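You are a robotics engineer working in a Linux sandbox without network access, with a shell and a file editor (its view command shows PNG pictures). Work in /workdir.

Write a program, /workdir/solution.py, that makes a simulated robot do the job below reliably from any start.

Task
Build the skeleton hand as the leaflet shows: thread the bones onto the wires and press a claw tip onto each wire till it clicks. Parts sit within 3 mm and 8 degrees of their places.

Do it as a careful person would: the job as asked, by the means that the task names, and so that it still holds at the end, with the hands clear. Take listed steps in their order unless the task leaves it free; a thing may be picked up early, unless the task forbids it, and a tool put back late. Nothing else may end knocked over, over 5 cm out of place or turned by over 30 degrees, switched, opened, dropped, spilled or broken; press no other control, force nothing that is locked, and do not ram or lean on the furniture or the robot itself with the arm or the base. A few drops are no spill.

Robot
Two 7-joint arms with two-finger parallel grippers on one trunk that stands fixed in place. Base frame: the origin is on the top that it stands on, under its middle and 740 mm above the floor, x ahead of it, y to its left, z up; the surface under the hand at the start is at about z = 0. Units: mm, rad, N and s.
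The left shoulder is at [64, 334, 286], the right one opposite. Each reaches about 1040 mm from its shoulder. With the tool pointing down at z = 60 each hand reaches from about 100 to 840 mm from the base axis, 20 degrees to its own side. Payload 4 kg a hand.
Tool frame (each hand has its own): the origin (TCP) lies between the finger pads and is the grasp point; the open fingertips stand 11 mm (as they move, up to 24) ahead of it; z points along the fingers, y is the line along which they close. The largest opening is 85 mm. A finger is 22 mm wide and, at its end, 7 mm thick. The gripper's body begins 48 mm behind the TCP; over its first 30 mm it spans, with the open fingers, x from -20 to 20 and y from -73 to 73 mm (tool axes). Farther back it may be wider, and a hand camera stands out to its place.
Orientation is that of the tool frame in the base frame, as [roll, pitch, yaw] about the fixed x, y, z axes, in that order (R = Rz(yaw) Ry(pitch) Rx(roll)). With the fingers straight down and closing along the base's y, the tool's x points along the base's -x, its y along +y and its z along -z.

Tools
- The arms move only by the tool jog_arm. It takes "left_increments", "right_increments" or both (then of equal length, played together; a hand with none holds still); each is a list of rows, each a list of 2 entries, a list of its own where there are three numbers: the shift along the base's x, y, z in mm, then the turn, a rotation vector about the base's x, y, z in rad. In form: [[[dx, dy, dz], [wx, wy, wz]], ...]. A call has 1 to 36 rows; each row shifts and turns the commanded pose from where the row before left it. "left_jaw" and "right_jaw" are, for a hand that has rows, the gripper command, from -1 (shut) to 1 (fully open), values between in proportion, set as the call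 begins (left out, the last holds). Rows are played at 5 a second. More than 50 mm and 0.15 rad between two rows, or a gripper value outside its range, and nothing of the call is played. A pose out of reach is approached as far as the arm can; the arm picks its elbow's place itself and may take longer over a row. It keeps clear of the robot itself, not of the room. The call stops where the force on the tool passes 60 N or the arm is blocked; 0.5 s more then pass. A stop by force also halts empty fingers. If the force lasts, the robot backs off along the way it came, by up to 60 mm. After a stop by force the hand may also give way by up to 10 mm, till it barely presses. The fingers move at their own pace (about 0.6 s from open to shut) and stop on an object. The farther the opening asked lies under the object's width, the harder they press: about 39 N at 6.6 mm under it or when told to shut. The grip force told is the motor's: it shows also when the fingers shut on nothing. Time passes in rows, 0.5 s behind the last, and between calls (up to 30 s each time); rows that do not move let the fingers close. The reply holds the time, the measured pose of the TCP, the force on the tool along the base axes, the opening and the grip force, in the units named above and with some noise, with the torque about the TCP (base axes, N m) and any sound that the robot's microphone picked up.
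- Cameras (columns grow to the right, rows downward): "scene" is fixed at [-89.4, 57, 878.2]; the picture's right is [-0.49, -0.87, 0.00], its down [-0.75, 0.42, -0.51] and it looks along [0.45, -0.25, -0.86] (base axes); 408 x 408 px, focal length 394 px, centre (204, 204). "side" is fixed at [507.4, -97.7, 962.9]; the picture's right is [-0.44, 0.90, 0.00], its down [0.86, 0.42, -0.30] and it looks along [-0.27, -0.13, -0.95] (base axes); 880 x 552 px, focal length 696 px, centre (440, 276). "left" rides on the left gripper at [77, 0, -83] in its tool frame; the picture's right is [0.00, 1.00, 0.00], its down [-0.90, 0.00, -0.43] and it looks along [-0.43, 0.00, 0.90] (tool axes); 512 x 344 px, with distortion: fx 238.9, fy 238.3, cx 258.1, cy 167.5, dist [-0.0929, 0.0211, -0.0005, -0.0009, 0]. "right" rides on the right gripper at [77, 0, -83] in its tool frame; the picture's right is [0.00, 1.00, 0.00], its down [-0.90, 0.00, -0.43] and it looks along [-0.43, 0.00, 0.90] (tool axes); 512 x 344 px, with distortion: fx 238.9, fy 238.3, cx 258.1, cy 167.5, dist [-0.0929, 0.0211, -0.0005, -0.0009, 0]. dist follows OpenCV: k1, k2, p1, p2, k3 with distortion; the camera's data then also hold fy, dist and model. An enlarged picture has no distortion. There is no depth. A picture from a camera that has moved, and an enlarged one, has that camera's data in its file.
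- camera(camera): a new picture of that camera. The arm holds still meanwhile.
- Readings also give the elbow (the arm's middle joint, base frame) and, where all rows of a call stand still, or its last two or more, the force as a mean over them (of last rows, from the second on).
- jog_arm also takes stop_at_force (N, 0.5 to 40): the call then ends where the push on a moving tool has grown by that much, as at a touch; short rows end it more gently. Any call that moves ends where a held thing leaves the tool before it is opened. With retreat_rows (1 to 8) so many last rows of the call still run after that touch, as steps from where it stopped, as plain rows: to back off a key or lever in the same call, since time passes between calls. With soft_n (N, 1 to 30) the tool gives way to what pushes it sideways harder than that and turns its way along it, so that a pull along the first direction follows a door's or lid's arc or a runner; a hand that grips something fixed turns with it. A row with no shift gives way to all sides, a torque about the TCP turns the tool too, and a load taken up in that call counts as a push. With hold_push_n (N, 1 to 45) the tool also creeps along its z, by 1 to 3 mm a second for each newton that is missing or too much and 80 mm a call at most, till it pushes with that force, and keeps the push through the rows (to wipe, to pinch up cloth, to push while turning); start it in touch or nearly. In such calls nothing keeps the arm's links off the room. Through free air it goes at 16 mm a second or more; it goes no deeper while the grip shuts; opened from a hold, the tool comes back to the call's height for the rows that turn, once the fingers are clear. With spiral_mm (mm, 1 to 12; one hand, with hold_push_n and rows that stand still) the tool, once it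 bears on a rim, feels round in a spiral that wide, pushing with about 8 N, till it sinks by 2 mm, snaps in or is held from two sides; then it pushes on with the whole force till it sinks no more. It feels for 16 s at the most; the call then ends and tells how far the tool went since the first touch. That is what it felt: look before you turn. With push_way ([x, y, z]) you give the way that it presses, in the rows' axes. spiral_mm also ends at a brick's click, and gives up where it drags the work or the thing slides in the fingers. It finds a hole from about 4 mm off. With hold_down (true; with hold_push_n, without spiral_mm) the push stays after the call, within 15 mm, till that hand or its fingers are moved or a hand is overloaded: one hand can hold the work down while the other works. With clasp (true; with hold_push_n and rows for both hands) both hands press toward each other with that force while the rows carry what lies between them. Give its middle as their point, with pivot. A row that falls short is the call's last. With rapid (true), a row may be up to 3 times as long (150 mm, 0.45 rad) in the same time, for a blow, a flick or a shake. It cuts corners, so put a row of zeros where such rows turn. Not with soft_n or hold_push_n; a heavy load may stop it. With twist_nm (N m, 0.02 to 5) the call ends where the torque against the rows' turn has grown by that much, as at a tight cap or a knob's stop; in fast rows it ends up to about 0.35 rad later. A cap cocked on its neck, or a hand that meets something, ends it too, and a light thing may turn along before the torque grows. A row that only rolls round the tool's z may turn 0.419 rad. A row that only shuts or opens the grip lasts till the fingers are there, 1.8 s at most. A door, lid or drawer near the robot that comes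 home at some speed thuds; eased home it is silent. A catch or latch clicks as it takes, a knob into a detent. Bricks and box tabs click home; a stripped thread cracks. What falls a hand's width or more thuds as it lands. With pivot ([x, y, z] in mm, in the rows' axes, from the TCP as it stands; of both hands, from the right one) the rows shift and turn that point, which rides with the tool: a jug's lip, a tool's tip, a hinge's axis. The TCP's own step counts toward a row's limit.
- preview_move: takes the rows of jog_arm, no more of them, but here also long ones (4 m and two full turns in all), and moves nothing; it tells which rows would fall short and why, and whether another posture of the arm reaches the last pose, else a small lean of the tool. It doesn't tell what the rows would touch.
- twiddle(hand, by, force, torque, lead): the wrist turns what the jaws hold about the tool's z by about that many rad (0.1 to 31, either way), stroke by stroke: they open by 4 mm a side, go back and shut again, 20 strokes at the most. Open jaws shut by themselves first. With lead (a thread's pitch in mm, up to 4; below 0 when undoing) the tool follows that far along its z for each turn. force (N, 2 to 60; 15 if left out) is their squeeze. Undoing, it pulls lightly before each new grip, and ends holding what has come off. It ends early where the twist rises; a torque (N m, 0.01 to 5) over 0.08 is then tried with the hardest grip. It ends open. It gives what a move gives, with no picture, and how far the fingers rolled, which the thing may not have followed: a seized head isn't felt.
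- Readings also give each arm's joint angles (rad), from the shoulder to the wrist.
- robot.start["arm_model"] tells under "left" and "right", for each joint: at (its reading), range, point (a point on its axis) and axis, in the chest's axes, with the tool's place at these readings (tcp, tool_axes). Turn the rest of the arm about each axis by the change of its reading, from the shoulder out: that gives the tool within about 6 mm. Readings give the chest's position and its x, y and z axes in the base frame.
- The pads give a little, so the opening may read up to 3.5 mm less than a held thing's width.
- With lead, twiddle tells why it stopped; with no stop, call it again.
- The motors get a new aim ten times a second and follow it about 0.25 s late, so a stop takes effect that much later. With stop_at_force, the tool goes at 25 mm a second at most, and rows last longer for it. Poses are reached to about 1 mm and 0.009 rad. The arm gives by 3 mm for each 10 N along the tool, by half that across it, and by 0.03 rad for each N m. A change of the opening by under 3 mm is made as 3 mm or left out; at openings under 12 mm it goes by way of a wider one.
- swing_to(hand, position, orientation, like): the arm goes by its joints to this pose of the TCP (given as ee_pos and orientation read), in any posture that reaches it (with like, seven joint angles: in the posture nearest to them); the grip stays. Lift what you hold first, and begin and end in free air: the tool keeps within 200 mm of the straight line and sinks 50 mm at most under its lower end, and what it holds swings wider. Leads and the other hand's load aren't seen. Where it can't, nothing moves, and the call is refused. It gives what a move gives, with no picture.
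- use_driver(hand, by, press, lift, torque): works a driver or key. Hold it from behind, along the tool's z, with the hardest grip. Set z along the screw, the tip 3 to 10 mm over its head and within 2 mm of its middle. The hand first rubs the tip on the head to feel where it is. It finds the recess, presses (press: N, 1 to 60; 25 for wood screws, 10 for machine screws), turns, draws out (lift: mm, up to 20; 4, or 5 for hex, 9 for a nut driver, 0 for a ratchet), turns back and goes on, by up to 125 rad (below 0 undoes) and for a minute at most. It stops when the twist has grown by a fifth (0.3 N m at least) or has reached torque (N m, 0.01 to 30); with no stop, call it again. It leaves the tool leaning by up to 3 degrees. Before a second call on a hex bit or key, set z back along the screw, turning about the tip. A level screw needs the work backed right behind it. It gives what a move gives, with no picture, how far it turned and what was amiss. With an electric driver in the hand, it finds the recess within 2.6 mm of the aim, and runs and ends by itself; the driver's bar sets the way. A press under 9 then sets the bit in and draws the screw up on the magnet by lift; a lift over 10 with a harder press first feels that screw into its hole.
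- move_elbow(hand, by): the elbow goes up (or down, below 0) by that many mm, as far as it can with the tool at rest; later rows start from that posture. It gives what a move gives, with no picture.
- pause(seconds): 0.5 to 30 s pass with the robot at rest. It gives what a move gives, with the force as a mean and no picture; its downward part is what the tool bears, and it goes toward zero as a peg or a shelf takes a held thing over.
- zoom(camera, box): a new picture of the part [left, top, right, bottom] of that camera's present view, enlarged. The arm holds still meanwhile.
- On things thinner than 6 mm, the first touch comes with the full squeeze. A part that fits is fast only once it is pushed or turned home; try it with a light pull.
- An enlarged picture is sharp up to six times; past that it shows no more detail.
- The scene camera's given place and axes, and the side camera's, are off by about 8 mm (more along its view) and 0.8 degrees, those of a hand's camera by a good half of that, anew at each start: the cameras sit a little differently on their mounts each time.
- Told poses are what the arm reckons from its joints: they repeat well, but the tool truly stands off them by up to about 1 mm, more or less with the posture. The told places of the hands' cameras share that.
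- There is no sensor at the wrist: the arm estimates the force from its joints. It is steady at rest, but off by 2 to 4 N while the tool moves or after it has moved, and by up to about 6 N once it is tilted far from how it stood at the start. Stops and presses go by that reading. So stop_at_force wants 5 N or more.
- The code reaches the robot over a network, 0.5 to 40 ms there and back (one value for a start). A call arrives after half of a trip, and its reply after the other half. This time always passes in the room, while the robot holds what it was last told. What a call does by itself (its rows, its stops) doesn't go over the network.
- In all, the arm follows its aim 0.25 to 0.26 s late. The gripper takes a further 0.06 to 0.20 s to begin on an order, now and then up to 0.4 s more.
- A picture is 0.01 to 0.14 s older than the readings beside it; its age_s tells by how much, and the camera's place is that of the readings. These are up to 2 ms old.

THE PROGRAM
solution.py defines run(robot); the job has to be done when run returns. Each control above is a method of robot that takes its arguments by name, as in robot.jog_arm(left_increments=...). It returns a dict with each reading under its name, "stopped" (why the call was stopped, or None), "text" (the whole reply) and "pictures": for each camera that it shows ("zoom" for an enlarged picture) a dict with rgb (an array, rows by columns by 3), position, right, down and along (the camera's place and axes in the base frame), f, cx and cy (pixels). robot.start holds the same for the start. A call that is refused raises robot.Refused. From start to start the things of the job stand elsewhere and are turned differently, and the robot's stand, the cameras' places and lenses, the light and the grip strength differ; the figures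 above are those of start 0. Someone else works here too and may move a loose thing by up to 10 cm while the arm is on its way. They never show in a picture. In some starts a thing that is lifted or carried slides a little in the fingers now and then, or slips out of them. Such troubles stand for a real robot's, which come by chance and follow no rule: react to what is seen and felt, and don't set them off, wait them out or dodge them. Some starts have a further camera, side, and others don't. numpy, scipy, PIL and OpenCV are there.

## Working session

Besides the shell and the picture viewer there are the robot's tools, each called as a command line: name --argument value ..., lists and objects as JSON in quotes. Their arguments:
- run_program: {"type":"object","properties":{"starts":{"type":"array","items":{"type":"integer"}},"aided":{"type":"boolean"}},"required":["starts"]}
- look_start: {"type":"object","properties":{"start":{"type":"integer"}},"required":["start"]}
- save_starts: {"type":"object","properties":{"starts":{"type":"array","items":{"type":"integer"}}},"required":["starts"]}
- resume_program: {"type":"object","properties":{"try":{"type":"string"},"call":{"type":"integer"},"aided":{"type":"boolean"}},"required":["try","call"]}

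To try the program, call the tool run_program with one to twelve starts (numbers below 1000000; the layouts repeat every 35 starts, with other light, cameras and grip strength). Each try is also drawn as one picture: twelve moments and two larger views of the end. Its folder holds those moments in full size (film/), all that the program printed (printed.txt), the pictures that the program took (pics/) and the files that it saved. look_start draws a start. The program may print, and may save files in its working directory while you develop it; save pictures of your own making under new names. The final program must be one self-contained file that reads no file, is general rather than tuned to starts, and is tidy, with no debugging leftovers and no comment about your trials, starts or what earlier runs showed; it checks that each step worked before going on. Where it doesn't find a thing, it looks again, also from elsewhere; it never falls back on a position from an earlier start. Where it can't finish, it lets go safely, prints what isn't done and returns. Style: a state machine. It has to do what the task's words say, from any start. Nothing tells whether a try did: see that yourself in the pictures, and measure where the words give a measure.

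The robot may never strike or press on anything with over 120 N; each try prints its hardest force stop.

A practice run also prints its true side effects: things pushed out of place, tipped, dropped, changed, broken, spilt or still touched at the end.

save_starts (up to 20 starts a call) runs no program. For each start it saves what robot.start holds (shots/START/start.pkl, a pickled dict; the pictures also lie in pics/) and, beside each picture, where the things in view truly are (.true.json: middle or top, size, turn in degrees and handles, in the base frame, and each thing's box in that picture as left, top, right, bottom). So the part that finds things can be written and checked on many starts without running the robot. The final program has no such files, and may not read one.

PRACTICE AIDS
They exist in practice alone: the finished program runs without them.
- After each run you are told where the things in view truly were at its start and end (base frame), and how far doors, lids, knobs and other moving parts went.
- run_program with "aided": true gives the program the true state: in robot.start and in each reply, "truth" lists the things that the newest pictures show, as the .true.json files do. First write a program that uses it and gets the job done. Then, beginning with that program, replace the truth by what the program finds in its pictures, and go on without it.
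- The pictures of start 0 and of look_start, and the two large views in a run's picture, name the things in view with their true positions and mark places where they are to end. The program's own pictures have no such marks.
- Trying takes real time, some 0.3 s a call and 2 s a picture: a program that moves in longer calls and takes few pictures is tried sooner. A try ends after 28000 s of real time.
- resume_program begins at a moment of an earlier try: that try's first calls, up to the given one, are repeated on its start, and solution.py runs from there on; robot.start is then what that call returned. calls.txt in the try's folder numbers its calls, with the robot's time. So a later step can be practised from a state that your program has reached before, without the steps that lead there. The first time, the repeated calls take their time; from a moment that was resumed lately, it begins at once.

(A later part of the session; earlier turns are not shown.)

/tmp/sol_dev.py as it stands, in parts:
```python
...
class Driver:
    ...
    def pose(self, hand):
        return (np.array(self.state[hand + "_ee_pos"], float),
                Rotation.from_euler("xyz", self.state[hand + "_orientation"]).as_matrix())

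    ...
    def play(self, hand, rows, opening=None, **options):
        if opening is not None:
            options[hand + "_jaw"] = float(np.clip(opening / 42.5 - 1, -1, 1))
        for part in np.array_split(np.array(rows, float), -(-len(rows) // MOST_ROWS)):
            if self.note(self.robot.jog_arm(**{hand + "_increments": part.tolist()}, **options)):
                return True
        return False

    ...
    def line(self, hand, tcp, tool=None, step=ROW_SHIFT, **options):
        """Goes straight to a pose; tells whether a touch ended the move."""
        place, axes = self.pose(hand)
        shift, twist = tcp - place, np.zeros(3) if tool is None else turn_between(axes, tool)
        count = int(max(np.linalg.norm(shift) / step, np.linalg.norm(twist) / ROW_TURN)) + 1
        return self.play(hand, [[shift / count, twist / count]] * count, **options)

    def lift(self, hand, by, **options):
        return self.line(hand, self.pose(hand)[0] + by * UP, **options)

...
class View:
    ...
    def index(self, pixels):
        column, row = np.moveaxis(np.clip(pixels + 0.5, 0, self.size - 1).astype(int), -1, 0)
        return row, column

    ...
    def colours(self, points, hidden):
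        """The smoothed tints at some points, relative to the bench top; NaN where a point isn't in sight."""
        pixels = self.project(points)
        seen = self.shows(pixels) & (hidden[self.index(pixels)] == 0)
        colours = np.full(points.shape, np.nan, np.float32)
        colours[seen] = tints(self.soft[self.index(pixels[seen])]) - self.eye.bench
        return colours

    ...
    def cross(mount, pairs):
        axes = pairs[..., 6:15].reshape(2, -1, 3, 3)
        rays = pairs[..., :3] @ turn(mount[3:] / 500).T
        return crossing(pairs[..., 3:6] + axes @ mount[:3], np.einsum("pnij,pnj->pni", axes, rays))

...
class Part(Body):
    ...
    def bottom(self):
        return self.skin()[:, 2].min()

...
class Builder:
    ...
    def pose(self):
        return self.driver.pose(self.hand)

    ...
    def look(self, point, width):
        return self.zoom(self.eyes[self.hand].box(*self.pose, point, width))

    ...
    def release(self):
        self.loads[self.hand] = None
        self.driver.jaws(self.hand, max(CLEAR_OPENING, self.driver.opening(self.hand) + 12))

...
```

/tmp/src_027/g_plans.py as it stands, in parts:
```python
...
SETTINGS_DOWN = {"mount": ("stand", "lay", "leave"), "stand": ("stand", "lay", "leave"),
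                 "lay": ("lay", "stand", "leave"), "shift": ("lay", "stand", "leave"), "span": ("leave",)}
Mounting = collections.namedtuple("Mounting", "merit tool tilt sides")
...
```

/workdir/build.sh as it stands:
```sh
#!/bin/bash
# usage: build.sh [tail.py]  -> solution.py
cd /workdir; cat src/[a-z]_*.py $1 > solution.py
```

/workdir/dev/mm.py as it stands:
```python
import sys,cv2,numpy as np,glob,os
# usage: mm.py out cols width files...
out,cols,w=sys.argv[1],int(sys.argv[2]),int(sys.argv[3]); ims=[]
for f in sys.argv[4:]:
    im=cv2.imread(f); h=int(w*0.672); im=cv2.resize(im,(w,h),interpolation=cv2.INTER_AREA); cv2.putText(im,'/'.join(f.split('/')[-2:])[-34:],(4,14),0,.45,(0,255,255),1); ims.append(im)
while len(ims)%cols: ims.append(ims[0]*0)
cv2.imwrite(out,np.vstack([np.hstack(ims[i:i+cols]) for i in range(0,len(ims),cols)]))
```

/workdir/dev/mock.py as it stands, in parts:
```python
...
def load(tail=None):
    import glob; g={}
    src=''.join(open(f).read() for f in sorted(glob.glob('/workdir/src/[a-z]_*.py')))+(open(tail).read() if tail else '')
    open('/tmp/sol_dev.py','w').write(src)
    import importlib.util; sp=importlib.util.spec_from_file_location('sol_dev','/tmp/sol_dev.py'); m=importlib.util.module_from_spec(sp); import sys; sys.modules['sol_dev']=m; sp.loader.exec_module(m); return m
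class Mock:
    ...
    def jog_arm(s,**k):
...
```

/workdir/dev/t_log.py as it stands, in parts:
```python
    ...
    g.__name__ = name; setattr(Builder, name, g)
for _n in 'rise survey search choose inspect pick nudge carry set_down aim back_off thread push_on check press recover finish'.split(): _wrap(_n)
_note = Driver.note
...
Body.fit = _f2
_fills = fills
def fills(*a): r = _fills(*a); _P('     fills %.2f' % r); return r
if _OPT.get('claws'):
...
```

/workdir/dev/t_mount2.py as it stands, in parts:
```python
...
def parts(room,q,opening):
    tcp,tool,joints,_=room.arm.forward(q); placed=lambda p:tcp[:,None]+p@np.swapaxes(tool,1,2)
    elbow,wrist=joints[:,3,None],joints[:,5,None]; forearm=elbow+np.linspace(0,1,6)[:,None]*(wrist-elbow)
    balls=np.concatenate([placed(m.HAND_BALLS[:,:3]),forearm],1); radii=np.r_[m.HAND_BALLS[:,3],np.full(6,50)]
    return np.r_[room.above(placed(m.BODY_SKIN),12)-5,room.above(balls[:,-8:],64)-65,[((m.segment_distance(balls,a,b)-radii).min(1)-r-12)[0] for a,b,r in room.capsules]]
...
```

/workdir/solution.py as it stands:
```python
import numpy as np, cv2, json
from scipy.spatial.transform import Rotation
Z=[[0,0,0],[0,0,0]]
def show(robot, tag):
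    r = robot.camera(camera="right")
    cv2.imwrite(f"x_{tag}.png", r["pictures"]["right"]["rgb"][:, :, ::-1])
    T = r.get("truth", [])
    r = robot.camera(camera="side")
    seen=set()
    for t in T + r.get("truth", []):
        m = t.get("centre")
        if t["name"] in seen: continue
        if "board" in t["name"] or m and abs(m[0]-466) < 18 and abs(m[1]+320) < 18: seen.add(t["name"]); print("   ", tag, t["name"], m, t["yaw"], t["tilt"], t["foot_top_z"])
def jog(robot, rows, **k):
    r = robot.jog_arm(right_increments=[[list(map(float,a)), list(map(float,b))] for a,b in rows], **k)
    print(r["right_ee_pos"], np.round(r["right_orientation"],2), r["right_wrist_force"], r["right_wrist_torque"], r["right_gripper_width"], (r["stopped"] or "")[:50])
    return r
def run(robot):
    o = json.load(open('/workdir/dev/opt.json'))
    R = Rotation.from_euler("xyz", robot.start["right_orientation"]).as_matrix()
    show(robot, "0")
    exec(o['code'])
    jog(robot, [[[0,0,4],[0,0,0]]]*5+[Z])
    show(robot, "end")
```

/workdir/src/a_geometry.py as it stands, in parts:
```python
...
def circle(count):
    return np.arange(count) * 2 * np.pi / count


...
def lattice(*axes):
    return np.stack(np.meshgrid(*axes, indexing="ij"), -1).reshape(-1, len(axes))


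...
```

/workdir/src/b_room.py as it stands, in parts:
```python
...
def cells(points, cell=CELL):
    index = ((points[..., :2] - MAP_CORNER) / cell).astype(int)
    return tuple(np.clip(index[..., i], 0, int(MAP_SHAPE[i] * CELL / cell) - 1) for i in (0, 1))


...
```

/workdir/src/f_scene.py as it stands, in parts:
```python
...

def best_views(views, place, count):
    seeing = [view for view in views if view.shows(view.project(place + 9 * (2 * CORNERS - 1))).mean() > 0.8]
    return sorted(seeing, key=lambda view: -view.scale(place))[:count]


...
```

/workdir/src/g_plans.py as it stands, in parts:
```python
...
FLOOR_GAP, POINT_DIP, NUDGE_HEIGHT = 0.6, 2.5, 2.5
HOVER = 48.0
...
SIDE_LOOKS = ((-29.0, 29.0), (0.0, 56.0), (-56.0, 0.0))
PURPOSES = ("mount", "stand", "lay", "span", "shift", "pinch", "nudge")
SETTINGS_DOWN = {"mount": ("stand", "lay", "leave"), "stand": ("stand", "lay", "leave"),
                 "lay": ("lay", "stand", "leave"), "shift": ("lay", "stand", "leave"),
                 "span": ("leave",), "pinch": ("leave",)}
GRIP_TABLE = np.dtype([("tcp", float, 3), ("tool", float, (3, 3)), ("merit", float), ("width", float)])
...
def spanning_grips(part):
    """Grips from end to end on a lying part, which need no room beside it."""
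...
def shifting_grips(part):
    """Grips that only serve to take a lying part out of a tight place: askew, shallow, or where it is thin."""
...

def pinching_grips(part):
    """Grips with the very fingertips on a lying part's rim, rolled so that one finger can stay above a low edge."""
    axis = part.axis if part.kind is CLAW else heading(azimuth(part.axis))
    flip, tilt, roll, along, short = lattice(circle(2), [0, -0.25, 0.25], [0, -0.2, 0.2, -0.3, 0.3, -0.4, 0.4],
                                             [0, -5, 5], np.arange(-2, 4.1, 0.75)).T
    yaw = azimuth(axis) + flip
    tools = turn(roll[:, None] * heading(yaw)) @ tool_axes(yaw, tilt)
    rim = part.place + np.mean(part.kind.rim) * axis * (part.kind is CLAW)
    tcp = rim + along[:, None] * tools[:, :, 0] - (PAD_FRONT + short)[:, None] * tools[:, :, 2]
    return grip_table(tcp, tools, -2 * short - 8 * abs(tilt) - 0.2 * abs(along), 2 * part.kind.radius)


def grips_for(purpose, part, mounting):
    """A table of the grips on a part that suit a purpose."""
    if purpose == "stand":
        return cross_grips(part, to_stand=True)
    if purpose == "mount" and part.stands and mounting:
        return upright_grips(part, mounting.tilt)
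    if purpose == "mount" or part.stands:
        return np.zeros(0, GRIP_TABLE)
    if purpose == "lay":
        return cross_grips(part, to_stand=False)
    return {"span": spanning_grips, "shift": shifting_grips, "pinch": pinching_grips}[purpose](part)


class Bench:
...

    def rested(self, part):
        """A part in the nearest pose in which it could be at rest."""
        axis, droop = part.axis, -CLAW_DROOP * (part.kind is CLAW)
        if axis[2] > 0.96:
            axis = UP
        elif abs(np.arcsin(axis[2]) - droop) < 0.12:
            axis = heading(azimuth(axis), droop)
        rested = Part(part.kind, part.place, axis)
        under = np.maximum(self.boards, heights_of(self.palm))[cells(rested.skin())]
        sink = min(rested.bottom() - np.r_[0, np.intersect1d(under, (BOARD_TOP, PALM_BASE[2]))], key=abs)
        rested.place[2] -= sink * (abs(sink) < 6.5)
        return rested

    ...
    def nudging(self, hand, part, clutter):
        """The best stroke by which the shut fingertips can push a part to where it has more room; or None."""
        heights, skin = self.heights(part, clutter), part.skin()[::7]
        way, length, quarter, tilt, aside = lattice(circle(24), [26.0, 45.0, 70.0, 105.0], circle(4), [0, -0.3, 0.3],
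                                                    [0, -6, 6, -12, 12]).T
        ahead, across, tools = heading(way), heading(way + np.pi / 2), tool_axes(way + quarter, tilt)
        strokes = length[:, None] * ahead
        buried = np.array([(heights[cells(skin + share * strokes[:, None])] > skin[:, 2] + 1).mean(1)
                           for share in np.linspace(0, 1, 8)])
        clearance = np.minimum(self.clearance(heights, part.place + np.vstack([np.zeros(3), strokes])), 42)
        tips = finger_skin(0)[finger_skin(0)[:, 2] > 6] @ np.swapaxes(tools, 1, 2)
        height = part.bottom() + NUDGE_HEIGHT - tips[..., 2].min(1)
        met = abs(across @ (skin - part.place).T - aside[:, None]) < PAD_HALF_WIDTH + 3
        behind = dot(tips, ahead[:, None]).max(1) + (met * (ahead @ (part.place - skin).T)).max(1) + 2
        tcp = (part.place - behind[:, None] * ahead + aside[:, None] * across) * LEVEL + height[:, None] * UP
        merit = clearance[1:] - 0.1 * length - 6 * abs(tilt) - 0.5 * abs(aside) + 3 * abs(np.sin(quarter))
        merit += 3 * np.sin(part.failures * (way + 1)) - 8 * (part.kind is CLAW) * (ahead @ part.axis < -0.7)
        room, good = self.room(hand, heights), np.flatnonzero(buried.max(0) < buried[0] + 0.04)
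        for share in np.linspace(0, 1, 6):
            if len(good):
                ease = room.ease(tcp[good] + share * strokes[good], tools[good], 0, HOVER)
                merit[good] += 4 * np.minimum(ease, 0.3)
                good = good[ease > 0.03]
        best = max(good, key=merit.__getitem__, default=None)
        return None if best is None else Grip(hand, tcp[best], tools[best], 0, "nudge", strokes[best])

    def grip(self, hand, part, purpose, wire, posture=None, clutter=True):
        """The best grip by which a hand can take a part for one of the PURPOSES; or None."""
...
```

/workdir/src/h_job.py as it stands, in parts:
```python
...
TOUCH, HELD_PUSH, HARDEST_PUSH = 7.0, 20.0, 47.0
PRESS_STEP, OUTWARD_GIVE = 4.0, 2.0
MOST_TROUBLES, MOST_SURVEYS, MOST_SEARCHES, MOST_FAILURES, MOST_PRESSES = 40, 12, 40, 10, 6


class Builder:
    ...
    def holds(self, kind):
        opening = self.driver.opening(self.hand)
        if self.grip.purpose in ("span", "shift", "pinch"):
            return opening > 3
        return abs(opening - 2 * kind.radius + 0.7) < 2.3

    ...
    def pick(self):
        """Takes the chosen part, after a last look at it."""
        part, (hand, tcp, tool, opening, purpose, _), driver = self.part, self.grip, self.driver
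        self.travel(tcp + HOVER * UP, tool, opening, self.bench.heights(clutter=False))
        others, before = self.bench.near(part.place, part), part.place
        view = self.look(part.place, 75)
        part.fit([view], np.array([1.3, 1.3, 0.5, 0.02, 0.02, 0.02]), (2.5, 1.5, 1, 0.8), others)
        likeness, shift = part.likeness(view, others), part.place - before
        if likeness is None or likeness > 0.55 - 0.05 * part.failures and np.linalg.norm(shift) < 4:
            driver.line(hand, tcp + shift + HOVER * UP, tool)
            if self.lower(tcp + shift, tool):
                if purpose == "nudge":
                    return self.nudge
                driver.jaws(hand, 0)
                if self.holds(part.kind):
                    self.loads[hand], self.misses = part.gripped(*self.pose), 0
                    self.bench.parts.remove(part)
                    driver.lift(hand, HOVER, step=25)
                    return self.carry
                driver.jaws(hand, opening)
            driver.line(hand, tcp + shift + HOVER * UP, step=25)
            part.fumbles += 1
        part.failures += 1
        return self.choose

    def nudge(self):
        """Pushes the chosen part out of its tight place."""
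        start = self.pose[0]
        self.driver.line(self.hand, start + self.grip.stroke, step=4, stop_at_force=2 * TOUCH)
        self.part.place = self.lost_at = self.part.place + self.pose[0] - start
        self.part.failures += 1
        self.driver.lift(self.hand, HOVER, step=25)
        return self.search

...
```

resume_program --try "028_start33" --call 172 --aided true

```text
start 33: the program ran to its end; ended at 210 s after 32 calls; force stops 0; side effects: sh long index is still touched; picture: runs/030_start33/film.png
truly, at the start (base frame, mm): bony palm middle [401.0, -103.0, 87.0], turned -19.0 degrees; long finger bone middle [264.0, -182.0, 21.0], turned 151.0 degrees; long finger bone middle [466.0, -320.0, 34.0], turned 115.0 degrees; long finger bone middle [492.0, 7.0, 33.0], turned 66.0 degrees; long finger bone middle [349.0, -431.0, 21.0], turned 151.0 degrees; long finger bone middle [298.0, -409.0, 21.0], turned -54.0 degrees; short finger bone middle [232.0, -59.0, 14.0], turned -31.0 degrees; short finger bone middle [318.0, -228.0, 14.0], turned 132.0 degrees; short finger bone middle [382.0, 202.0, 10.0], turned -75.0 degrees; short finger bone middle [233.0, -289.0, 14.0], turned -114.0 degrees; claw tip middle [272.0, 20.0, 7.0], turned 16.0 degrees; claw tip middle [457.0, -284.0, 7.0], turned -81.0 degrees; claw tip middle [464.0, -235.0, 7.0], turned -13.0 degrees; claw tip middle [409.0, -386.0, 19.0], turned 61.0 degrees; claw tip middle [360.0, -283.0, 7.0], turned -69.0 degrees; drying board middle [397.0, -345.0, 10.0], turned -90.0 degrees
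truly, at the end (base frame, mm): bony palm middle [401.0, -103.0, 87.0], turned -19.0 degrees; long finger bone middle [466.0, -125.0, 98.0], turned -171.0 degrees; long finger bone middle [466.0, -320.0, 47.0], turned 128.0 degrees; long finger bone middle [334.0, -80.0, 79.0], turned 94.0 degrees; long finger bone middle [349.0, -432.0, 21.0], turned 151.0 degrees; long finger bone middle [298.0, -409.0, 21.0], turned -54.0 degrees; short finger bone middle [232.0, -59.0, 14.0], turned -31.0 degrees; short finger bone middle [318.0, -228.0, 14.0], turned 132.0 degrees; short finger bone middle [382.0, 202.0, 10.0], turned -75.0 degrees; short finger bone middle [233.0, -289.0, 14.0], turned -114.0 degrees; claw tip middle [272.0, 20.0, 7.0], turned 16.0 degrees; claw tip middle [457.0, -284.0, 7.0], turned -81.0 degrees; claw tip middle [464.0, -235.0, 7.0], turned -12.0 degrees; claw tip middle [454.0, -409.0, 7.0], turned 169.0 degrees; claw tip middle [360.0, -283.0, 7.0], turned -69.0 degrees; drying board middle [402.0, -360.0, 10.0], turned -77.0 degrees
    0 long finger bone [466.0, -320.0, 34.0] 128.0 0 [13.0, 55.0]
    0 drying board [404.0, -360.0, 10.0] -77.0 0 [0.0, 20.0]
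[466.2, -319.5, 39.3] [ 3.13 -0.    1.83] [-5.5, -0.3, 11.8] [0.23, -0.14, -0.15] 19.2 
    down long finger bone [466.0, -320.0, 33.0] 128.0 1 [12.0, 55.0]
    down drying board [404.0, -360.0, 10.0] -77.0 0 [0.0, 20.0]
[470.8, -318.5, 39.0] [-3.    0.    1.83] [-3.9, -1.7, 11.2] [0.1, -0.26, 0.02] 19.2 
    t0 long finger bone [470.0, -319.0, 34.0] 127.0 8 [11.0, 57.0]
    t0 drying board [403.0, -360.0, 10.0] -77.0 0 [0.0, 20.0]
[474.6, -317.8, 39.5] [-2.85 -0.    1.83] [-3.3, 0.7, 11.9] [-0.1, -0.39, 0.0] 19.2 
    t1 long finger bone [473.0, -319.0, 34.0] 126.0 16 [10.0, 59.0]
    t1 drying board [403.0, -360.0, 10.0] -77.0 0 [0.0, 20.0]
[471.0, -318.4, 38.9] [-3.    0.    1.83] [-3.3, -0.7, 12.8] [-0.07, -0.03, 0.05] 19.2 
    t2 long finger bone [470.0, -320.0, 34.0] 127.0 8 [11.0, 57.0]
    t2 drying board [403.0, -360.0, 10.0] -77.0 0 [0.0, 20.0]
[467.3, -319.5, 38.4] [3.14 0.   1.83] [-4.1, -2.0, 14.6] [0.06, -0.08, 0.16] 19.2 
    t3 long finger bone [467.0, -320.0, 33.0] 128.0 1 [12.0, 54.0]
    t3 drying board [403.0, -360.0, 10.0] -77.0 0 [0.0, 20.0]
[464.2, -320.5, 39.1] [2.98 0.   1.83] [-3.0, -0.1, 16.3] [-0.05, 0.11, 0.07] 19.2 
    t4 long finger bone [465.0, -321.0, 34.0] 127.0 9 [11.0, 57.0]
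    t4 drying board [403.0, -360.0, 10.0] -77.0 0 [0.0, 20.0]
[460.8, -321.4, 39.4] [2.83 0.   1.83] [-2.8, 1.7, 15.5] [-0.21, -0.01, 0.05] 19.2 
    t5 long finger bone [462.0, -322.0, 34.0] 127.0 18 [10.0, 58.0]
    t5 drying board [403.0, -360.0, 10.0] -77.0 0 [0.0, 20.0]
[464.8, -320.5, 39.3] [2.98 0.   1.83] [-2.4, -0.3, 16.2] [-0.16, -0.06, 0.01] 19.2 
    t6 long finger bone [466.0, -321.0, 34.0] 127.0 9 [11.0, 57.0]
    t6 drying board [403.0, -360.0, 10.0] -77.0 0 [0.0, 20.0]
[468.6, -319.5, 38.4] [3.13 0.   1.83] [-1.9, -0.5, 14.3] [-0.02, -0.2, 0.08] 19.2 
    t7 long finger bone [469.0, -320.0, 33.0] 128.0 2 [12.0, 54.0]
    t7 drying board [403.0, -360.0, 10.0] -77.0 0 [0.0, 20.0]
[465.8, -319.6, 52.3] [ 3.13 -0.    1.83] [-2.2, -0.5, -1.0] [0.01, -0.22, 0.09] 19.2 
    end long finger bone [466.0, -320.0, 47.0] 128.0 2 [26.0, 68.0]
    end drying board [402.0, -360.0, 10.0] -77.0 0 [0.0, 20.0]
```

```bash
cd /workdir && grep -H "TROUBLE.*passed its limit" runs/*/log.txt | cut -c1-170; for r in runs/02[4-8]_start*; do grep -h "^   grip" $r/log.txt 2>/dev/null | awk '{print $3}'; done | sort | uniq -c; W=200 ./lv 027_start16 861 960 | grep -v "fit " | head -70
```

```text
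runs/022_start9/log.txt:   TROUBLE stopped in row 1 (right hand): the force on the tool passed its limit at 60 N (the readings are from after the stop); the commanded pos
runs/027_start21/log.txt:   TROUBLE stopped in row 2 (left hand): the force on the tool passed its limit at 60 N (the readings are from after the stop); the commanded pos
runs/028_start16/log.txt:   TROUBLE stopped in row 1 (left hand): the force on the tool passed its limit at 100 N (the readings are from after the stop); the commanded po
    401 lay
   1091 mount
     59 nudge
      3 pinch
     40 shift
     39 span
    553 stand
[861] t=1146 CHOOSE left ('claw tip', 2)
 grip left nudge part [351.78 -58.25 9.42] [0.92 0.38 -0.13] tcp [320.8 -62.37 28.91] tilt -17 y [0.97 -0.26] 0 [67.61 -18.12 0. ] fail 0.0
[861] t=1146 INSPECT left ('claw tip', 2)
 grip left nudge part [350.08 -59.02 9.12] [0.9 0.35 -0.28] tcp [318.93 -63.09 28.91] tilt -17 y [0.97 -0.26] 0 [67.61 -18.12 0. ] fail 0.0
[865] t=1155 PICK left ('claw tip', 2)
 move 869 [317.9, -62.6, 33.3] F [-1.8, 0.7, -1.4] w 0.0 corner 6.8 
 move 870 [319.5, -63.9, 33.5] F [-1.2, 1.0, -1.8] w 0.0 corner 7.0 
 move 871 [319.1, -63.6, 32.3] F [-1.4, 1.2, -1.7] w 0.0 corner 5.8 
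 move 872 [319.5, -64.3, 33.5] F [-1.7, 1.1, -1.3] w 0.0 corner 7.0 
 move 873 [318.7, -63.5, 28.1] F [-0.6, 1.5, -1.0] w 0.0 corner 1.6 
[873] t=1163 NUDGE left ('claw tip', 2)
 move 874 [387.5, -80.9, 28.6] F [-1.0, 2.4, -2.7] w 0.0 corner 2.1 
[875] t=1168 SEARCH left ('claw tip', 2)
 palm [303.3 -190.99 0.66] -1.625 [693. -780.] c(363 -57 9|-0.28)
[883] t=1179 CHOOSE left ('claw tip', 2)
 grip left nudge part [363.04 -56.79 9.1 ] [0.92 0.28 -0.28] tcp [331.9 -60.87 28.91] tilt -17 y [0.97 -0.26] 0 [67.61 -18.12 0. ] fail 0.0
[883] t=1179 INSPECT left ('claw tip', 2)
 grip left nudge part [363.25 -57.52 9.1 ] [0.92 0.27 -0.28] tcp [332.11 -61.6 28.91] tilt -17 y [0.97 -0.26] 0 [67.61 -18.12 0. ] fail 0.0
[887] t=1187 PICK left ('claw tip', 2)
 move 891 [331.3, -61.7, 32.2] F [-2.1, 1.5, -0.8] w 0.0 corner 5.7 
 move 892 [332.6, -61.2, 33.3] F [-1.8, 1.5, -2.0] w 0.0 corner 6.8 
 move 893 [332.3, -62.6, 33.3] F [-1.8, 1.6, -2.0] w 0.0 corner 6.8 
 move 894 [332.0, -62.6, 33.2] F [-1.4, 1.6, -2.3] w 0.0 corner 6.7 
 move 895 [332.0, -61.8, 27.9] F [-1.8, 1.5, -1.6] w 0.0 corner 1.4 
[895] t=1196 NUDGE left ('claw tip', 2)
 move 896 [401.0, -79.5, 28.2] F [-1.7, 1.4, -2.2] w 0.0 corner 1.7 
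[897] t=1201 SEARCH left ('claw tip', 2)
 palm [303.3 -190.99 0.66] -1.625 [693. -780.] c(384 -57 9|-0.28)
[905] t=1211 CHOOSE left ('claw tip', 2)
 grip left nudge part [384.06 -56.83 9.1 ] [0.92 0.28 -0.28] tcp [417.05 -68.83 26.75] tilt 0 y [1. -0.] 0 [-45. 0. 0.] fail 0.0
[905] t=1211 INSPECT left ('claw tip', 2)
 grip left nudge part [384.3 -57.58 9.12] [0.93 0.26 -0.28] tcp [353.2 -61.67 28.91] tilt -17 y [0.97 -0.26] 0 [43.47 -11.65 0. ] fail 0.0
[912] t=1226 PICK left ('claw tip', 2)
 move 916 [352.9, -62.5, 32.9] F [-1.0, 2.0, -1.3] w 0.0 corner 6.4 
 move 917 [353.5, -62.3, 32.9] F [-1.7, 2.4, -1.5] w 0.0 corner 6.4 
 move 918 [353.6, -62.3, 33.0] F [-1.5, 2.5, -1.9] w 0.0 corner 6.5 
 move 919 [352.3, -61.4, 28.9] F [-1.1, 1.5, -1.9] w 0.0 corner 2.4 
[919] t=1235 NUDGE left ('claw tip', 2)
 move 920 [396.7, -73.4, 28.8] F [-1.6, 1.2, -1.4] w 0.0 corner 2.3 
[921] t=1239 SEARCH left ('claw tip', 2)
 palm [303.3 -190.99 0.66] -1.625 [693. -780.] c(404 -58 9|-0.28)
[929] t=1249 CHOOSE left ('claw tip', 2)
 grip left nudge part [403.65 -57.71 9.11] [0.93 0.26 -0.28] tcp [376.03 -69.71 26.75] tilt 0 y [-1. 0.] 0 [45. 0. 0.] fail 1.0
[929] t=1249 INSPECT left ('claw tip', 2)
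[933] t=1260 CHOOSE left ('claw tip', 2)
[933] t=1260 SURVEY left ('claw tip', 2)
 palm [304.31 -190.88 -0.65] -1.636 [693. -780.] c(406 -56 9|-0.28)
```

```bash
cd /workdir && cat > /tmp/e.py <<'E'
from dev.ed import ed
import re
s=open('src/g_plans.py').read()
a=s.index('def pinching_grips'); b=s.index('def grips_for')
open('src/g_plans.py','w').write(s[:a]+s[b:])
ed('g','''"span", "shift", "pinch", "nudge")''','''"span", "shift", "nudge")''',
'''"shift": ("lay", "stand", "leave"),
                 "span": ("leave",), "pinch": ("leave",)}''','''"shift": ("lay", "stand", "leave"), "span": ("leave",)}''',
'''    return {"span": spanning_grips, "shift": shifting_grips, "pinch": pinching_grips}[purpose](part)''',
'''    return spanning_grips(part) if purpose == "span" else shifting_grips(part)''',
'''        """The best stroke by which the shut fingertips can push a part to where it has more room; or None."""
        heights, skin = self.heights(part, clutter), part.skin()[::7]
        way, length, quarter, tilt, aside = lattice(circle(24), [26.0, 45.0, 70.0, 105.0], circle(4), [0, -0.3, 0.3],
                                                    [0, -6, 6, -12, 12]).T
''','''        """The best stroke by which the shut fingertips can push a part to where it has more room; or None.

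        They go close over what the part lies on, or else high enough to start from above a board's edge.
        """
        heights, skin = self.heights(part, clutter), part.skin()[::7]
        lows = np.unique(np.maximum(part.bottom() + NUDGE_HEIGHT, [0, BOARD_TOP + 1]))
        way, length, quarter, tilt, aside, low = lattice(circle(24), [26.0, 45.0, 70.0, 105.0], circle(4),
                                                         [0, -0.3, 0.3], [0, -6, 6, -12, 12], lows).T
''',
'''        height = part.bottom() + NUDGE_HEIGHT - tips[..., 2].min(1)
''','''        height = low - tips[..., 2].min(1)
''',
'''0.5 * abs(aside) + 3 * abs(np.sin(quarter))
''','''0.5 * abs(aside) + 3 * abs(np.sin(quarter)) - 0.4 * low
''')
ed('h','''("span", "shift", "pinch")''','''("span", "shift")''',
'''                    self.bench.parts.remove(part)
                    driver.lift(hand, HOVER, step=25)
                    return self.carry
''','''                    self.bench.parts.remove(part)
                    return self.draw_off if self.bench.is_on_peg(part) else self.take_up
''',
'''    def nudge(self):
''','''    def take_up(self):
        self.driver.line(self.hand, self.pose[0] * LEVEL + (self.grip.tcp[2] + HOVER) * UP, step=25)
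        return self.carry

    def draw_off(self):
        """Draws the held part off its peg, and looks whether the board stays where it is."""
        foot = self.part.place * LEVEL + BOARD_TOP * UP
        before = self.look(foot, 130)
        self.driver.lift(self.hand, PEG_LIFT, step=4)
        return self.work_loose if board_follows(before, self.look(foot, 130), foot) else self.take_up

    def work_loose(self):
        """Sets the board back, rocks the part that sticks on its peg under a light push, and lets go of it."""
        self.driver.line(self.hand, self.pose[0] * LEVEL + self.grip.tcp[2] * UP, step=4)
        tcp, tool = self.pose
        rock = ROCKING * np.cross(tool[:, 1], UP) / 6
        rows = 4 * [[-UP, 0 * UP]] + [[0 * UP, way * rock] for way in np.repeat([1, -1, -1, 1], 6)] + 4 * [[UP, 0 * UP]]
        self.driver.play(self.hand, rows, pivot=(self.part.place * LEVEL + BOARD_TOP * UP - tcp).tolist())
        self.part.failures += 1
        self.bench.parts.append(self.part)
        self.release()
        self.driver.lift(self.hand, HOVER, step=25)
        return self.survey

    def nudge(self):
''',
'''PRESS_STEP, OUTWARD_GIVE = 4.0, 2.0
''','''PRESS_STEP, OUTWARD_GIVE = 4.0, 2.0
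PEG_LIFT, ROCKING = 12.0, 0.28
''')
ed('g','''    def rested(self, part):
''','''    def is_on_peg(self, part):
        return part.stands and part.bottom() > BOARD_TOP / 2 and self.boards[cells(part.place)] > 0

    def rested(self, part):
''')
ed('f','''def best_views(views, place, count):
''','''def board_follows(before, after, foot):
    """Whether two views show that the board under a part's foot has moved with the hand."""
    points = foot + lattice(*[np.arange(-60, 61, 1.0)] * 2, [0.0])
    red = [view.colours(points + shift, 0 * view.free)[:, 1].reshape(121, 121)
           for view, shift in ((before, 0), (after, 0), (after, after.tcp - before.tcp))]
    changes = np.array([cv2.GaussianBlur(later - red[0], (0, 0), 1.5) for later in red[1:]])
    if_stayed, if_followed = np.square(changes[:, np.isfinite(changes).all(0)]).sum(1)
    return if_followed < 0.8 * if_stayed


def best_views(views, place, count):
''')
E
./py /tmp/e.py && sed -i "s/inspect pick nudge carry/inspect pick take_up draw_off work_loose nudge carry/" dev/t_log.py && cat >> /tmp/bf.txt <<'E'
E
./py - <<'E'
s=open('/workdir/dev/t_log.py').read()
s=s.replace("_fills = fills\n","""_bf = board_follows
def board_follows(a, b, foot):
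    r = _bf(a, b, foot); points = foot + lattice(*[np.arange(-60, 61, 1.0)] * 2, [0.0])
    red = [view.colours(points + shift, 0 * view.free)[:, 1].reshape(121, 121) for view, shift in ((a, 0), (b, 0), (b, b.tcp - a.tcp))]
    ch = np.array([cv2.GaussianBlur(later - red[0], (0, 0), 1.5) for later in red[1:]]); ok = np.isfinite(ch).all(0)
    _P('     board_follows', r, 'n', ok.sum(), 'stay/follow', np.square(ch[:, ok]).sum(1))
    _os.makedirs('f', exist_ok=True); cv2.imwrite(f'f/{b.n:04d}_board.jpg', np.hstack([np.nan_to_num(x) * 700 + 30 for x in red] + [np.nan_to_num(x) * 700 + 128 for x in ch]).clip(0, 255).astype(np.uint8))
    return r
_fills = fills
""")
open('/workdir/dev/t_log.py','w').write(s)
E
echo '{"resume":"/workdir/runs/028_start33/snap/0157_choose.pkl","code":"MOST_SURVEYS=3; STEPS[:]=STEPS[:4]"}' > dev/opt.json; ./build.sh dev/t_log.py; awk 'length>120' src/*.py
```

```text
(no output)
```

resume_program --try "028_start33" --call 157

```text
start 33: the program ran to its end; ended at 450 s after 249 calls; force stops 0; side effects: none; picture: runs/031_start33/film.png
truly, at the start (base frame, mm): bony palm middle [401.0, -103.0, 87.0], turned -19.0 degrees; long finger bone middle [264.0, -182.0, 21.0], turned 151.0 degrees; long finger bone middle [466.0, -320.0, 34.0], turned 115.0 degrees; long finger bone middle [492.0, 7.0, 33.0], turned 66.0 degrees; long finger bone middle [349.0, -431.0, 21.0], turned 151.0 degrees; long finger bone middle [298.0, -409.0, 21.0], turned -54.0 degrees; short finger bone middle [232.0, -59.0, 14.0], turned -31.0 degrees; short finger bone middle [318.0, -228.0, 14.0], turned 132.0 degrees; short finger bone middle [382.0, 202.0, 10.0], turned -75.0 degrees; short finger bone middle [233.0,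 -289.0, 14.0], turned -114.0 degrees; claw tip middle [272.0, 20.0, 7.0], turned 16.0 degrees; claw tip middle [457.0, -284.0, 7.0], turned -81.0 degrees; claw tip middle [464.0, -235.0, 7.0], turned -13.0 degrees; claw tip middle [409.0, -386.0, 19.0], turned 61.0 degrees; claw tip middle [360.0, -283.0, 7.0], turned -69.0 degrees; drying board middle [397.0, -345.0, 10.0], turned -90.0 degrees
truly, at the end (base frame, mm): bony palm middle [401.0, -103.0, 87.0], turned -19.0 degrees; long finger bone middle [466.0, -125.0, 98.0], turned -171.0 degrees; long finger bone middle [456.0, -317.0, 34.0], turned 114.0 degrees; long finger bone middle [334.0, -80.0, 79.0], turned 94.0 degrees; long finger bone middle [371.0, -92.0, 109.0], turned -136.0 degrees; long finger bone middle [298.0, -409.0, 21.0], turned -54.0 degrees; short finger bone middle [232.0, -59.0, 14.0], turned -31.0 degrees; short finger bone middle [318.0, -228.0, 14.0], turned 132.0 degrees; short finger bone middle [382.0, 202.0, 10.0], turned -75.0 degrees; short finger bone middle [233.0, -289.0, 14.0], turned -114.0 degrees; claw tip middle [272.0, 20.0, 7.0], turned 16.0 degrees; claw tip middle [457.0, -281.0, 7.0], turned -87.0 degrees; claw tip middle [464.0, -235.0, 7.0], turned -12.0 degrees; claw tip middle [468.0, -414.0, 7.0], turned 55.0 degrees; claw tip middle [363.0, -274.0, 7.0], turned -77.0 degrees
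Not done: the long bone of the ring finger.
```

```bash
cd /workdir && W=200 ./lv 031_start33 157 500 | head -75; ls runs/031_start33/f | grep board; ./py dev/mm.py v/a.png 1 1200 runs/031_start33/f/*board.jpg
```

```text
[157] t=168 CHOOSE left ('long bone', 1)
 grip right mount part [467.42 -319.91 33. ] [0. 0. 1.] tcp [467.42 -319.91 38.92] tilt 0 y [0.97 0.26] 36.0 None fail 0.0
[159] t=178 INSPECT right ('long bone', 1)
 fit inspect [161, 163] d [-0.72 0.64 0.84] r [0.59 -0.01 -1.65] like [0.96, 0.96]
 fit inspect [161, 163] d [-0.03 -0.06 0. ] r [0. 0. -0.68] like [0.94, 0.97]
 grip right mount part [466.67 -319.32 33. ] [0. -0. 1.] tcp [466.67 -319.32 38.92] tilt 0 y [0.97 0.26] 36.0 None fail 0.0
[163] t=186 PICK right ('long bone', 1)
 fit pick [165] d [-0.43 0.26 0.1 ] r [0.59 0.01 -0.01] like [0.95]
 move 167 [466.3, -318.8, 43.2] F [-0.8, 0.5, 1.5] w 36.4 corner 18.9 
 move 168 [465.9, -319.3, 39.2] F [-0.5, 0.4, 1.1] w 36.4 corner 14.8 
 move 169 [465.8, -319.3, 39.3] F [-1.7, -0.5, 1.6] w 19.5 corner 14.9 
[169] t=192 DRAW_OFF right ('long bone', 1)
 board_follows True n 7120 stay/follow [14.67 2.92]
[172] t=194 WORK_LOOSE right ('long bone', 1)
 move 173 [466.2, -318.9, 39.4] F [-1.9, -2.2, 2.3] w 19.2 corner 15.0 
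 move 174 [466.2, -319.4, 38.2] F [-0.7, -1.1, 0.0] w 19.2 corner 13.8 
 move 175 [466.3, -319.1, 39.3] F [-2.8, -1.9, 1.5] w 32.8 corner 14.9 
[176] t=204 SURVEY right ('long bone', 1)
 palm [402.23 -102.59 0.54] -0.337 [745. -730.] l(467 -318 33|1.00) c(471 -422 9|-0.28) l(300 -409 21|1.00) l(353 -436 21|1.00) c(268 13 9|-0.28) s(382 203 10|-0.00) s(319 -228 14|1.00) s(233 -59 14|1
[257] t=250 CHOOSE left ('long bone', 1)
 grip right mount part [352.53 -436.23 21. ] [0. 0. 1.] tcp [352.53 -436.23 40.82] tilt 0 y [1. -0.] 36.0 None fail 0.0
[258] t=279 INSPECT right ('long bone', 1)
 fit inspect [260, 262] d [-1.23 0.9 -0.31] r [-0.25 -0.12 0.11] like [0.92, 0.95]
 fit inspect [260, 262] d [0.01 0.06 -0. ] r [-0. -0. 0.13] like [0.91, 0.94]
 grip right mount part [351.31 -435.27 21. ] [-0. 0. 1.] tcp [351.31 -435.27 40.82] tilt 0 y [1. -0.] 36.0 None fail 0.0
[262] t=286 PICK right ('long bone', 1)
 fit pick [264] d [-0.22 0.5 -0.05] r [-0.15 -0.13 0. ] like [0.81]
 move 266 [351.0, -435.0, 44.4] F [-2.4, -1.0, 2.1] w 36.4 corner 20.1 
 move 267 [350.7, -434.7, 41.0] F [-2.1, -0.9, 2.0] w 36.4 corner 16.7 
 move 268 [350.8, -434.8, 41.2] F [-2.1, -1.3, 2.3] w 20.0 corner 16.9 
[268] t=293 TAKE_UP right ('long bone', 1)
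[269] t=294 CARRY right ('long bone', 1)
[269] t=294 AIM right ('long bone', 1)
 fit refit_held [271] d [-0.16 -0.26 0.02] r [0.14 0.26 -0. ] like [0.88]
 fit refit_held [273] d [-0.09 -0.19 0.08] r [0.02 0.35 -0.01] like [0.85]
 fit refit_palm [271, 273] d [-0.07 -0.05 -0.24] r [-0.02 0.01 0.1 ] like [0.87, 0.89]
 fit refit_held [276] d [0.01 -0.01 0.14] r [0. -0.13 -0. ] like [0.84]
 fit palm_stays [276] d [-0.01 -0.06 -0. ] r [0. -0. -0.05] like [0.86]
[277] t=302 THREAD right ('long bone', 1)
 move 278 [369.2, -91.4, 202.9] F [-3.6, -0.3, 1.3] w 20.0 depth 6.4 
 move 279 [370.6, -91.2, 130.4] F [-1.7, -1.5, 0.8] w 19.5 depth 78.9 
 fit palm_stays [280] d [-0.01 0.02 -0. ] r [0. -0. 0.19] like [0.87]
 move 281 [370.6, -91.2, 130.5] F [-0.7, -0.6, 1.4] w 33.5 corner 106.2 
 move 282 [370.7, -91.3, 222.8] F [-0.5, -0.7, 1.0] w 33.5 corner 198.5 
[282] t=309 CHECK right ('long bone', 1)
 fit refit_palm [284, 286] d [0.07 0.05 -0.06] r [0.03 0.05 0.18] like [0.9, 0.9]
 fit check [284, 286] d [0.19 -0.08 0.04] r [0.08 -0.15 0. ] like [0.88, 0.88]
[286] t=315 CHOOSE right ('long bone', 3)
 grip right mount part [466.99 -318.14 33. ] [0. 0. 1.] tcp [466.99 -318.14 38.92] tilt 0 y [0.5 0.87] 36.0 None fail 1.0
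[286] t=315 INSPECT right ('long bone', 3)
 fit inspect [288, 290] d [-1.32 0.26 1. ] r [-0.42 0.62 0.13] like [0.97, 0.96]
 fit inspect [288, 290] d [0.06 -0.12 0. ] r [-0. 0. -0.24] like [0.96, 0.94]
 grip right mount part [465.74 -318. 33. ] [0. 0. 1.] tcp [465.74 -318. 38.92] tilt 0 y [0.5 0.87] 36.0 None fail 1.0
[290] t=321 PICK right ('long bone', 3)
 fit pick [292] d [0.13 -0.28 0.19] r [-0.16 0.54 0.01] like [0.93]
 move 294 [465.1, -317.7, 43.4] F [-2.8, -1.4, -0.3] w 36.4 corner 19.1 
 move 295 [466.1, -318.6, 43.6] F [-3.9, -1.3, 1.9] w 36.4 corner 19.2 
 move 296 [465.8, -318.5, 42.3] F [-2.2, -2.3, -0.7] w 36.4 corner 18.0 
 move 297 [465.8, -318.4, 43.4] F [-1.3, -1.1, -0.6] w 36.4 corner 19.0 
 move 298 [465.9, -317.3, 40.0] F [-3.3, -0.3, -0.3] w 36.4 corner 15.6 
 move 299 [465.9, -317.3, 39.9] F [-2.3, -1.0, 1.5] w 19.2 corner 15.5 
[299] t=330 DRAW_OFF right ('long bone', 3)
 board_follows True n 7025 stay/follow [6.1 2.07]
[302] t=331 WORK_LOOSE right ('long bone', 3)
 move 303 [465.3, -317.8, 39.7] F [-1.8, -0.6, 4.9] w 19.5 corner 15.3 
 move 304 [465.4, -317.6, 38.9] F [-3.5, -1.2, 0.4] w 19.2 corner 14.6 
 move 305 [465.5, -317.6, 38.9] F [-3.2, -0.3, 1.8] w 33.5 corner 14.6 
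[306] t=341 SURVEY right ('long bone', 3)
 palm [402.43 -102.79 0.39] -0.334 [745. -730.] c(471 -422 9|-0.28) l(300 -409 21|1.00) c(268 13 9|-0.28) l(466 -317 33|1.00) c(365 -275 9|-0.28) s(382 203 10|-0.00) s(232 -59 14|1.00) s(319 -228 14|1
[387] t=390 CHOOSE left ('long bone', 3)
 grip right mount part [466.48 -316.83 33. ] [0. 0. 1.] tcp [466.48 -316.83 38.92] tilt 0 y [-0. -1.] 36.0 None fail 2.0
[388] t=417 INSPECT right ('long bone', 3)
 fit inspect [390, 392] d [-0.19 -0.16 -0.5 ] r [-0.32 -1.61 -0.52] like [0.95, 0.85]
 fit inspect [390, 392] d [-0.04 0.06 -0. ] r [-0. -0. 0.21] like [0.92, 0.83]
 grip right mount part [466.24 -316.93 33. ] [-0. 0. 1.] tcp [466.24 -316.93 38.92] tilt 0 y [-0. -1.] 36.0 None fail 2.0
0172_board.jpg
0302_board.jpg
0401_board.jpg
```

View /workdir/v/a.png

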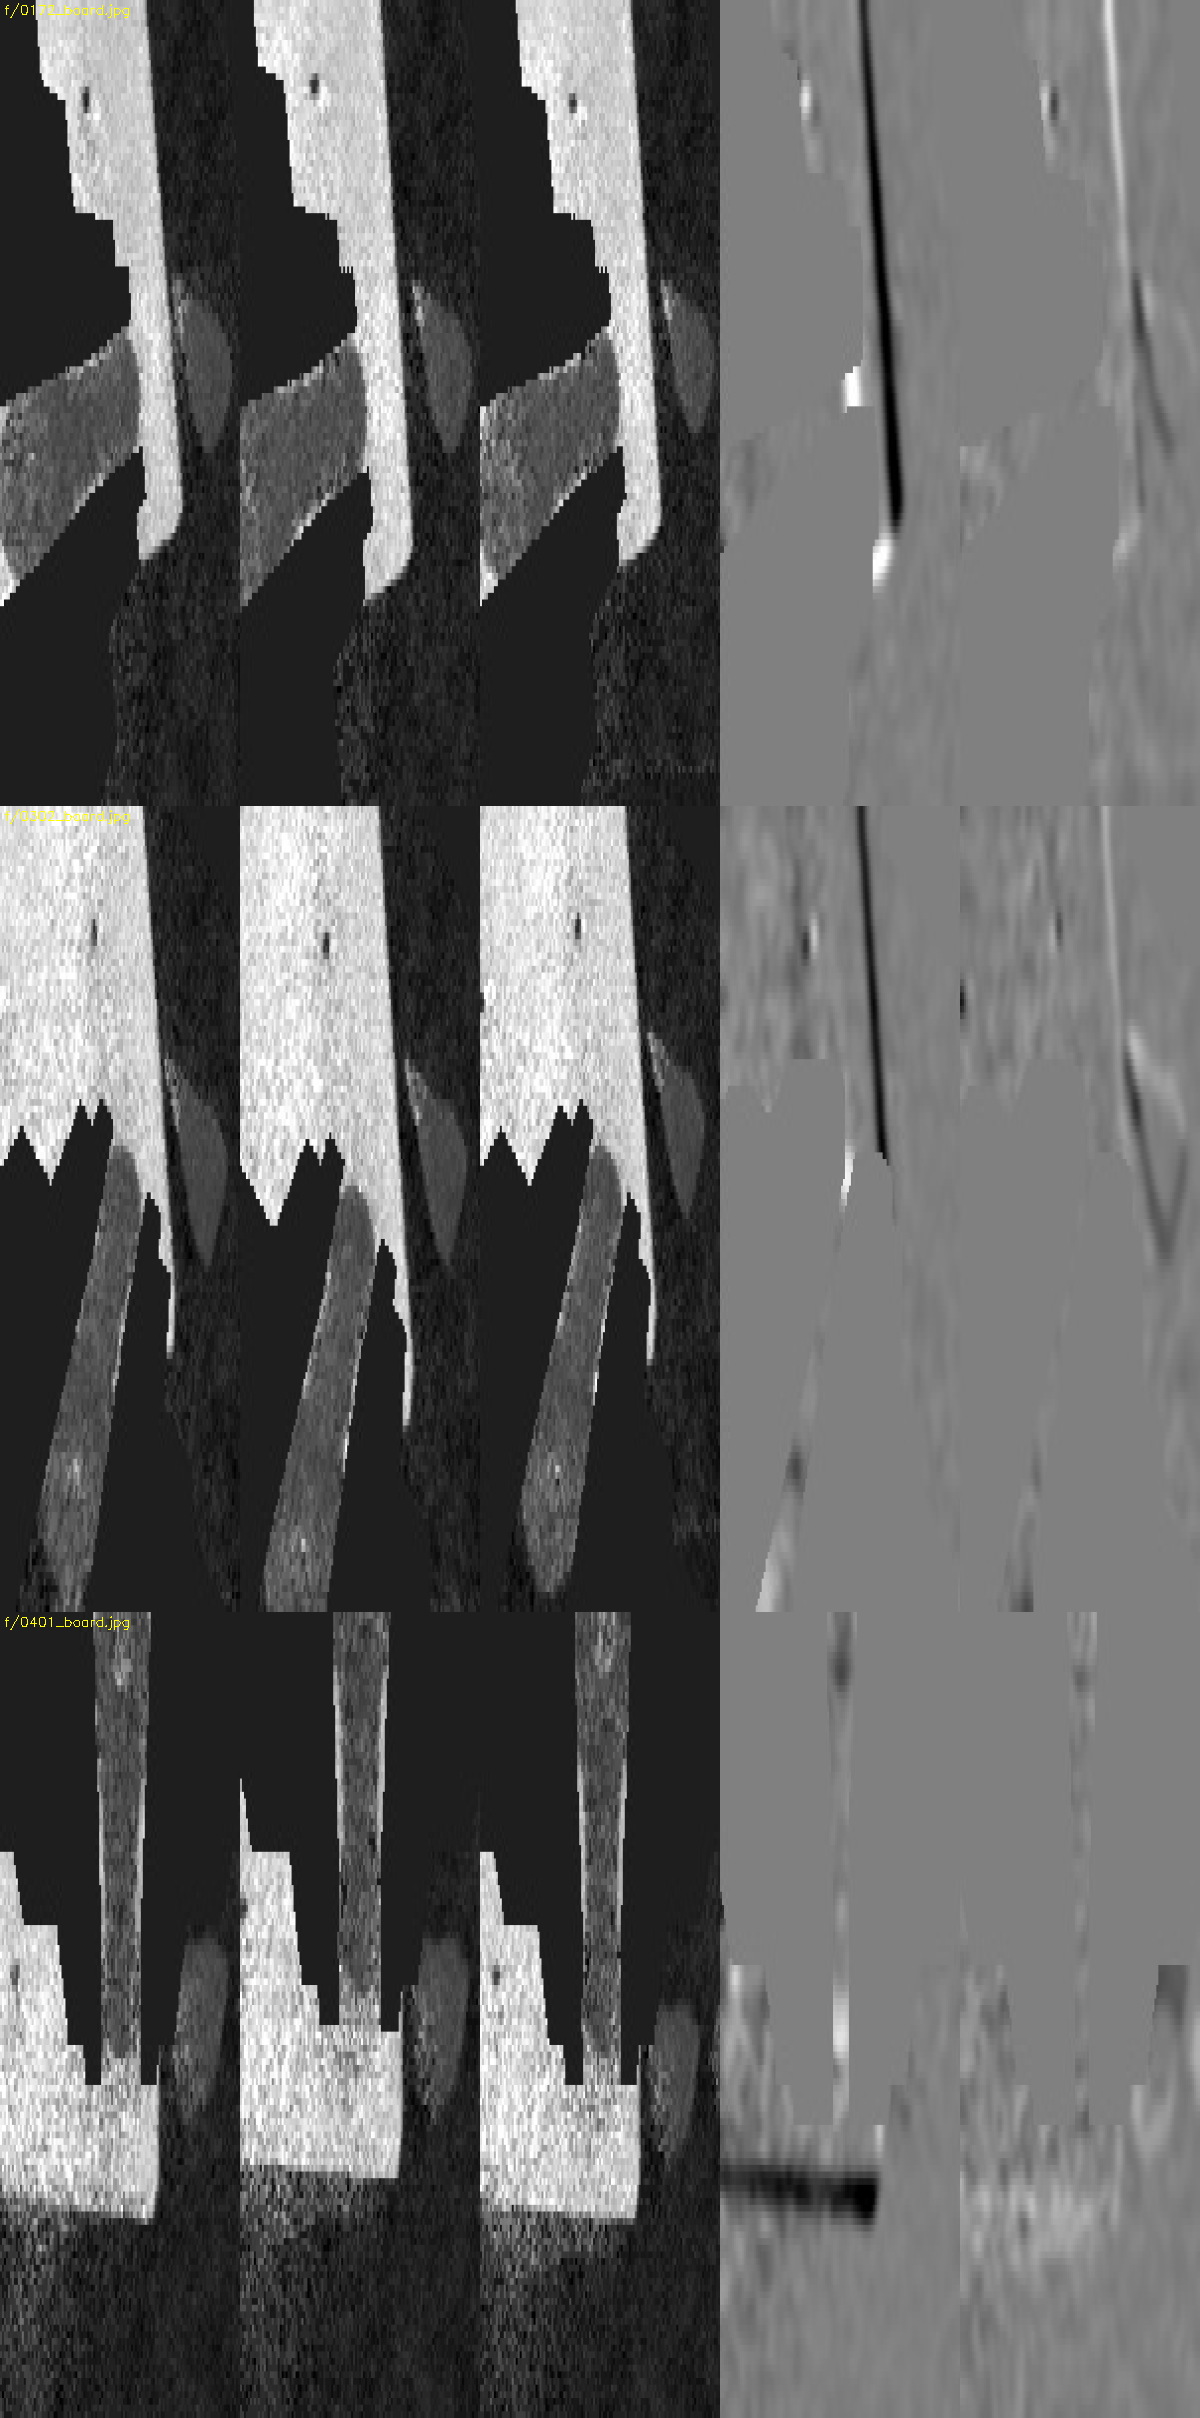

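```bash
cd /workdir && cat > dev/exp_peg.py <<'E'
import numpy as np, cv2, json
from scipy.spatial.transform import Rotation
Z=[[0,0,0],[0,0,0]]; UP=np.array([0,0,1.]); O=0*UP
def show(robot, tag):
    T = robot.camera(camera="side").get("truth", []) + robot.camera(camera="right").get("truth", [])
    seen={}
    for t in T:
        m = t.get("centre")
        if ("board" in t["name"] and m[1] < -200) or "bone" in t["name"] and abs(m[0]-466) < 18 and abs(m[1]+320) < 18: seen[t["name"][:3]]=t
    print("   ", tag, [(k,t["centre"], t["yaw"], t["tilt"]) for k,t in seen.items()])
    return seen
def jog(robot, rows, **k):
    r = robot.jog_arm(right_increments=[[list(map(float,a)), list(map(float,b))] for a,b in rows], **k)
    print(r["right_ee_pos"], r["right_wrist_force"], r["right_gripper_width"], (r["stopped"] or "")[:50])
    return r
def test(robot):
    jog(robot, [[4*UP,O]]*3+[Z]); s=show(robot,"lifted")
    if "dry" in s and s["dry"]["centre"][2] < 11.5: print("FREE"); return True
    jog(robot, [[-4*UP,O]]*3+[Z]); return False
def run(robot):
    o = json.load(open('/workdir/dev/opt.json'))
    R = Rotation.from_euler("xyz", robot.start["right_orientation"]).as_matrix()
    show(robot, "0")
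    exec(o['code'], dict(globals(), robot=robot, R=R))
E
cp dev/exp_peg.py solution.py; ./py - <<'E'
import json
json.dump({'code':'''
for down,ang,n in ((6,0.28,6),(8,0.28,6),(8,0.4,8)):
    print("variant",down,ang)
    jog(robot, [[-down/4*UP,O]]*4+[Z,Z])
    jog(robot, [[O,s*ang/n*R[:,0]] for s in np.repeat([1,-1,-1,1],n)]+[Z], pivot=[0,0,-27]); show(robot,"rocked")
    jog(robot, [[down/4*UP,O]]*4)
    if test(robot): break
'''}, open('dev/opt.json','w'))
E
```

```text
(no output)
```

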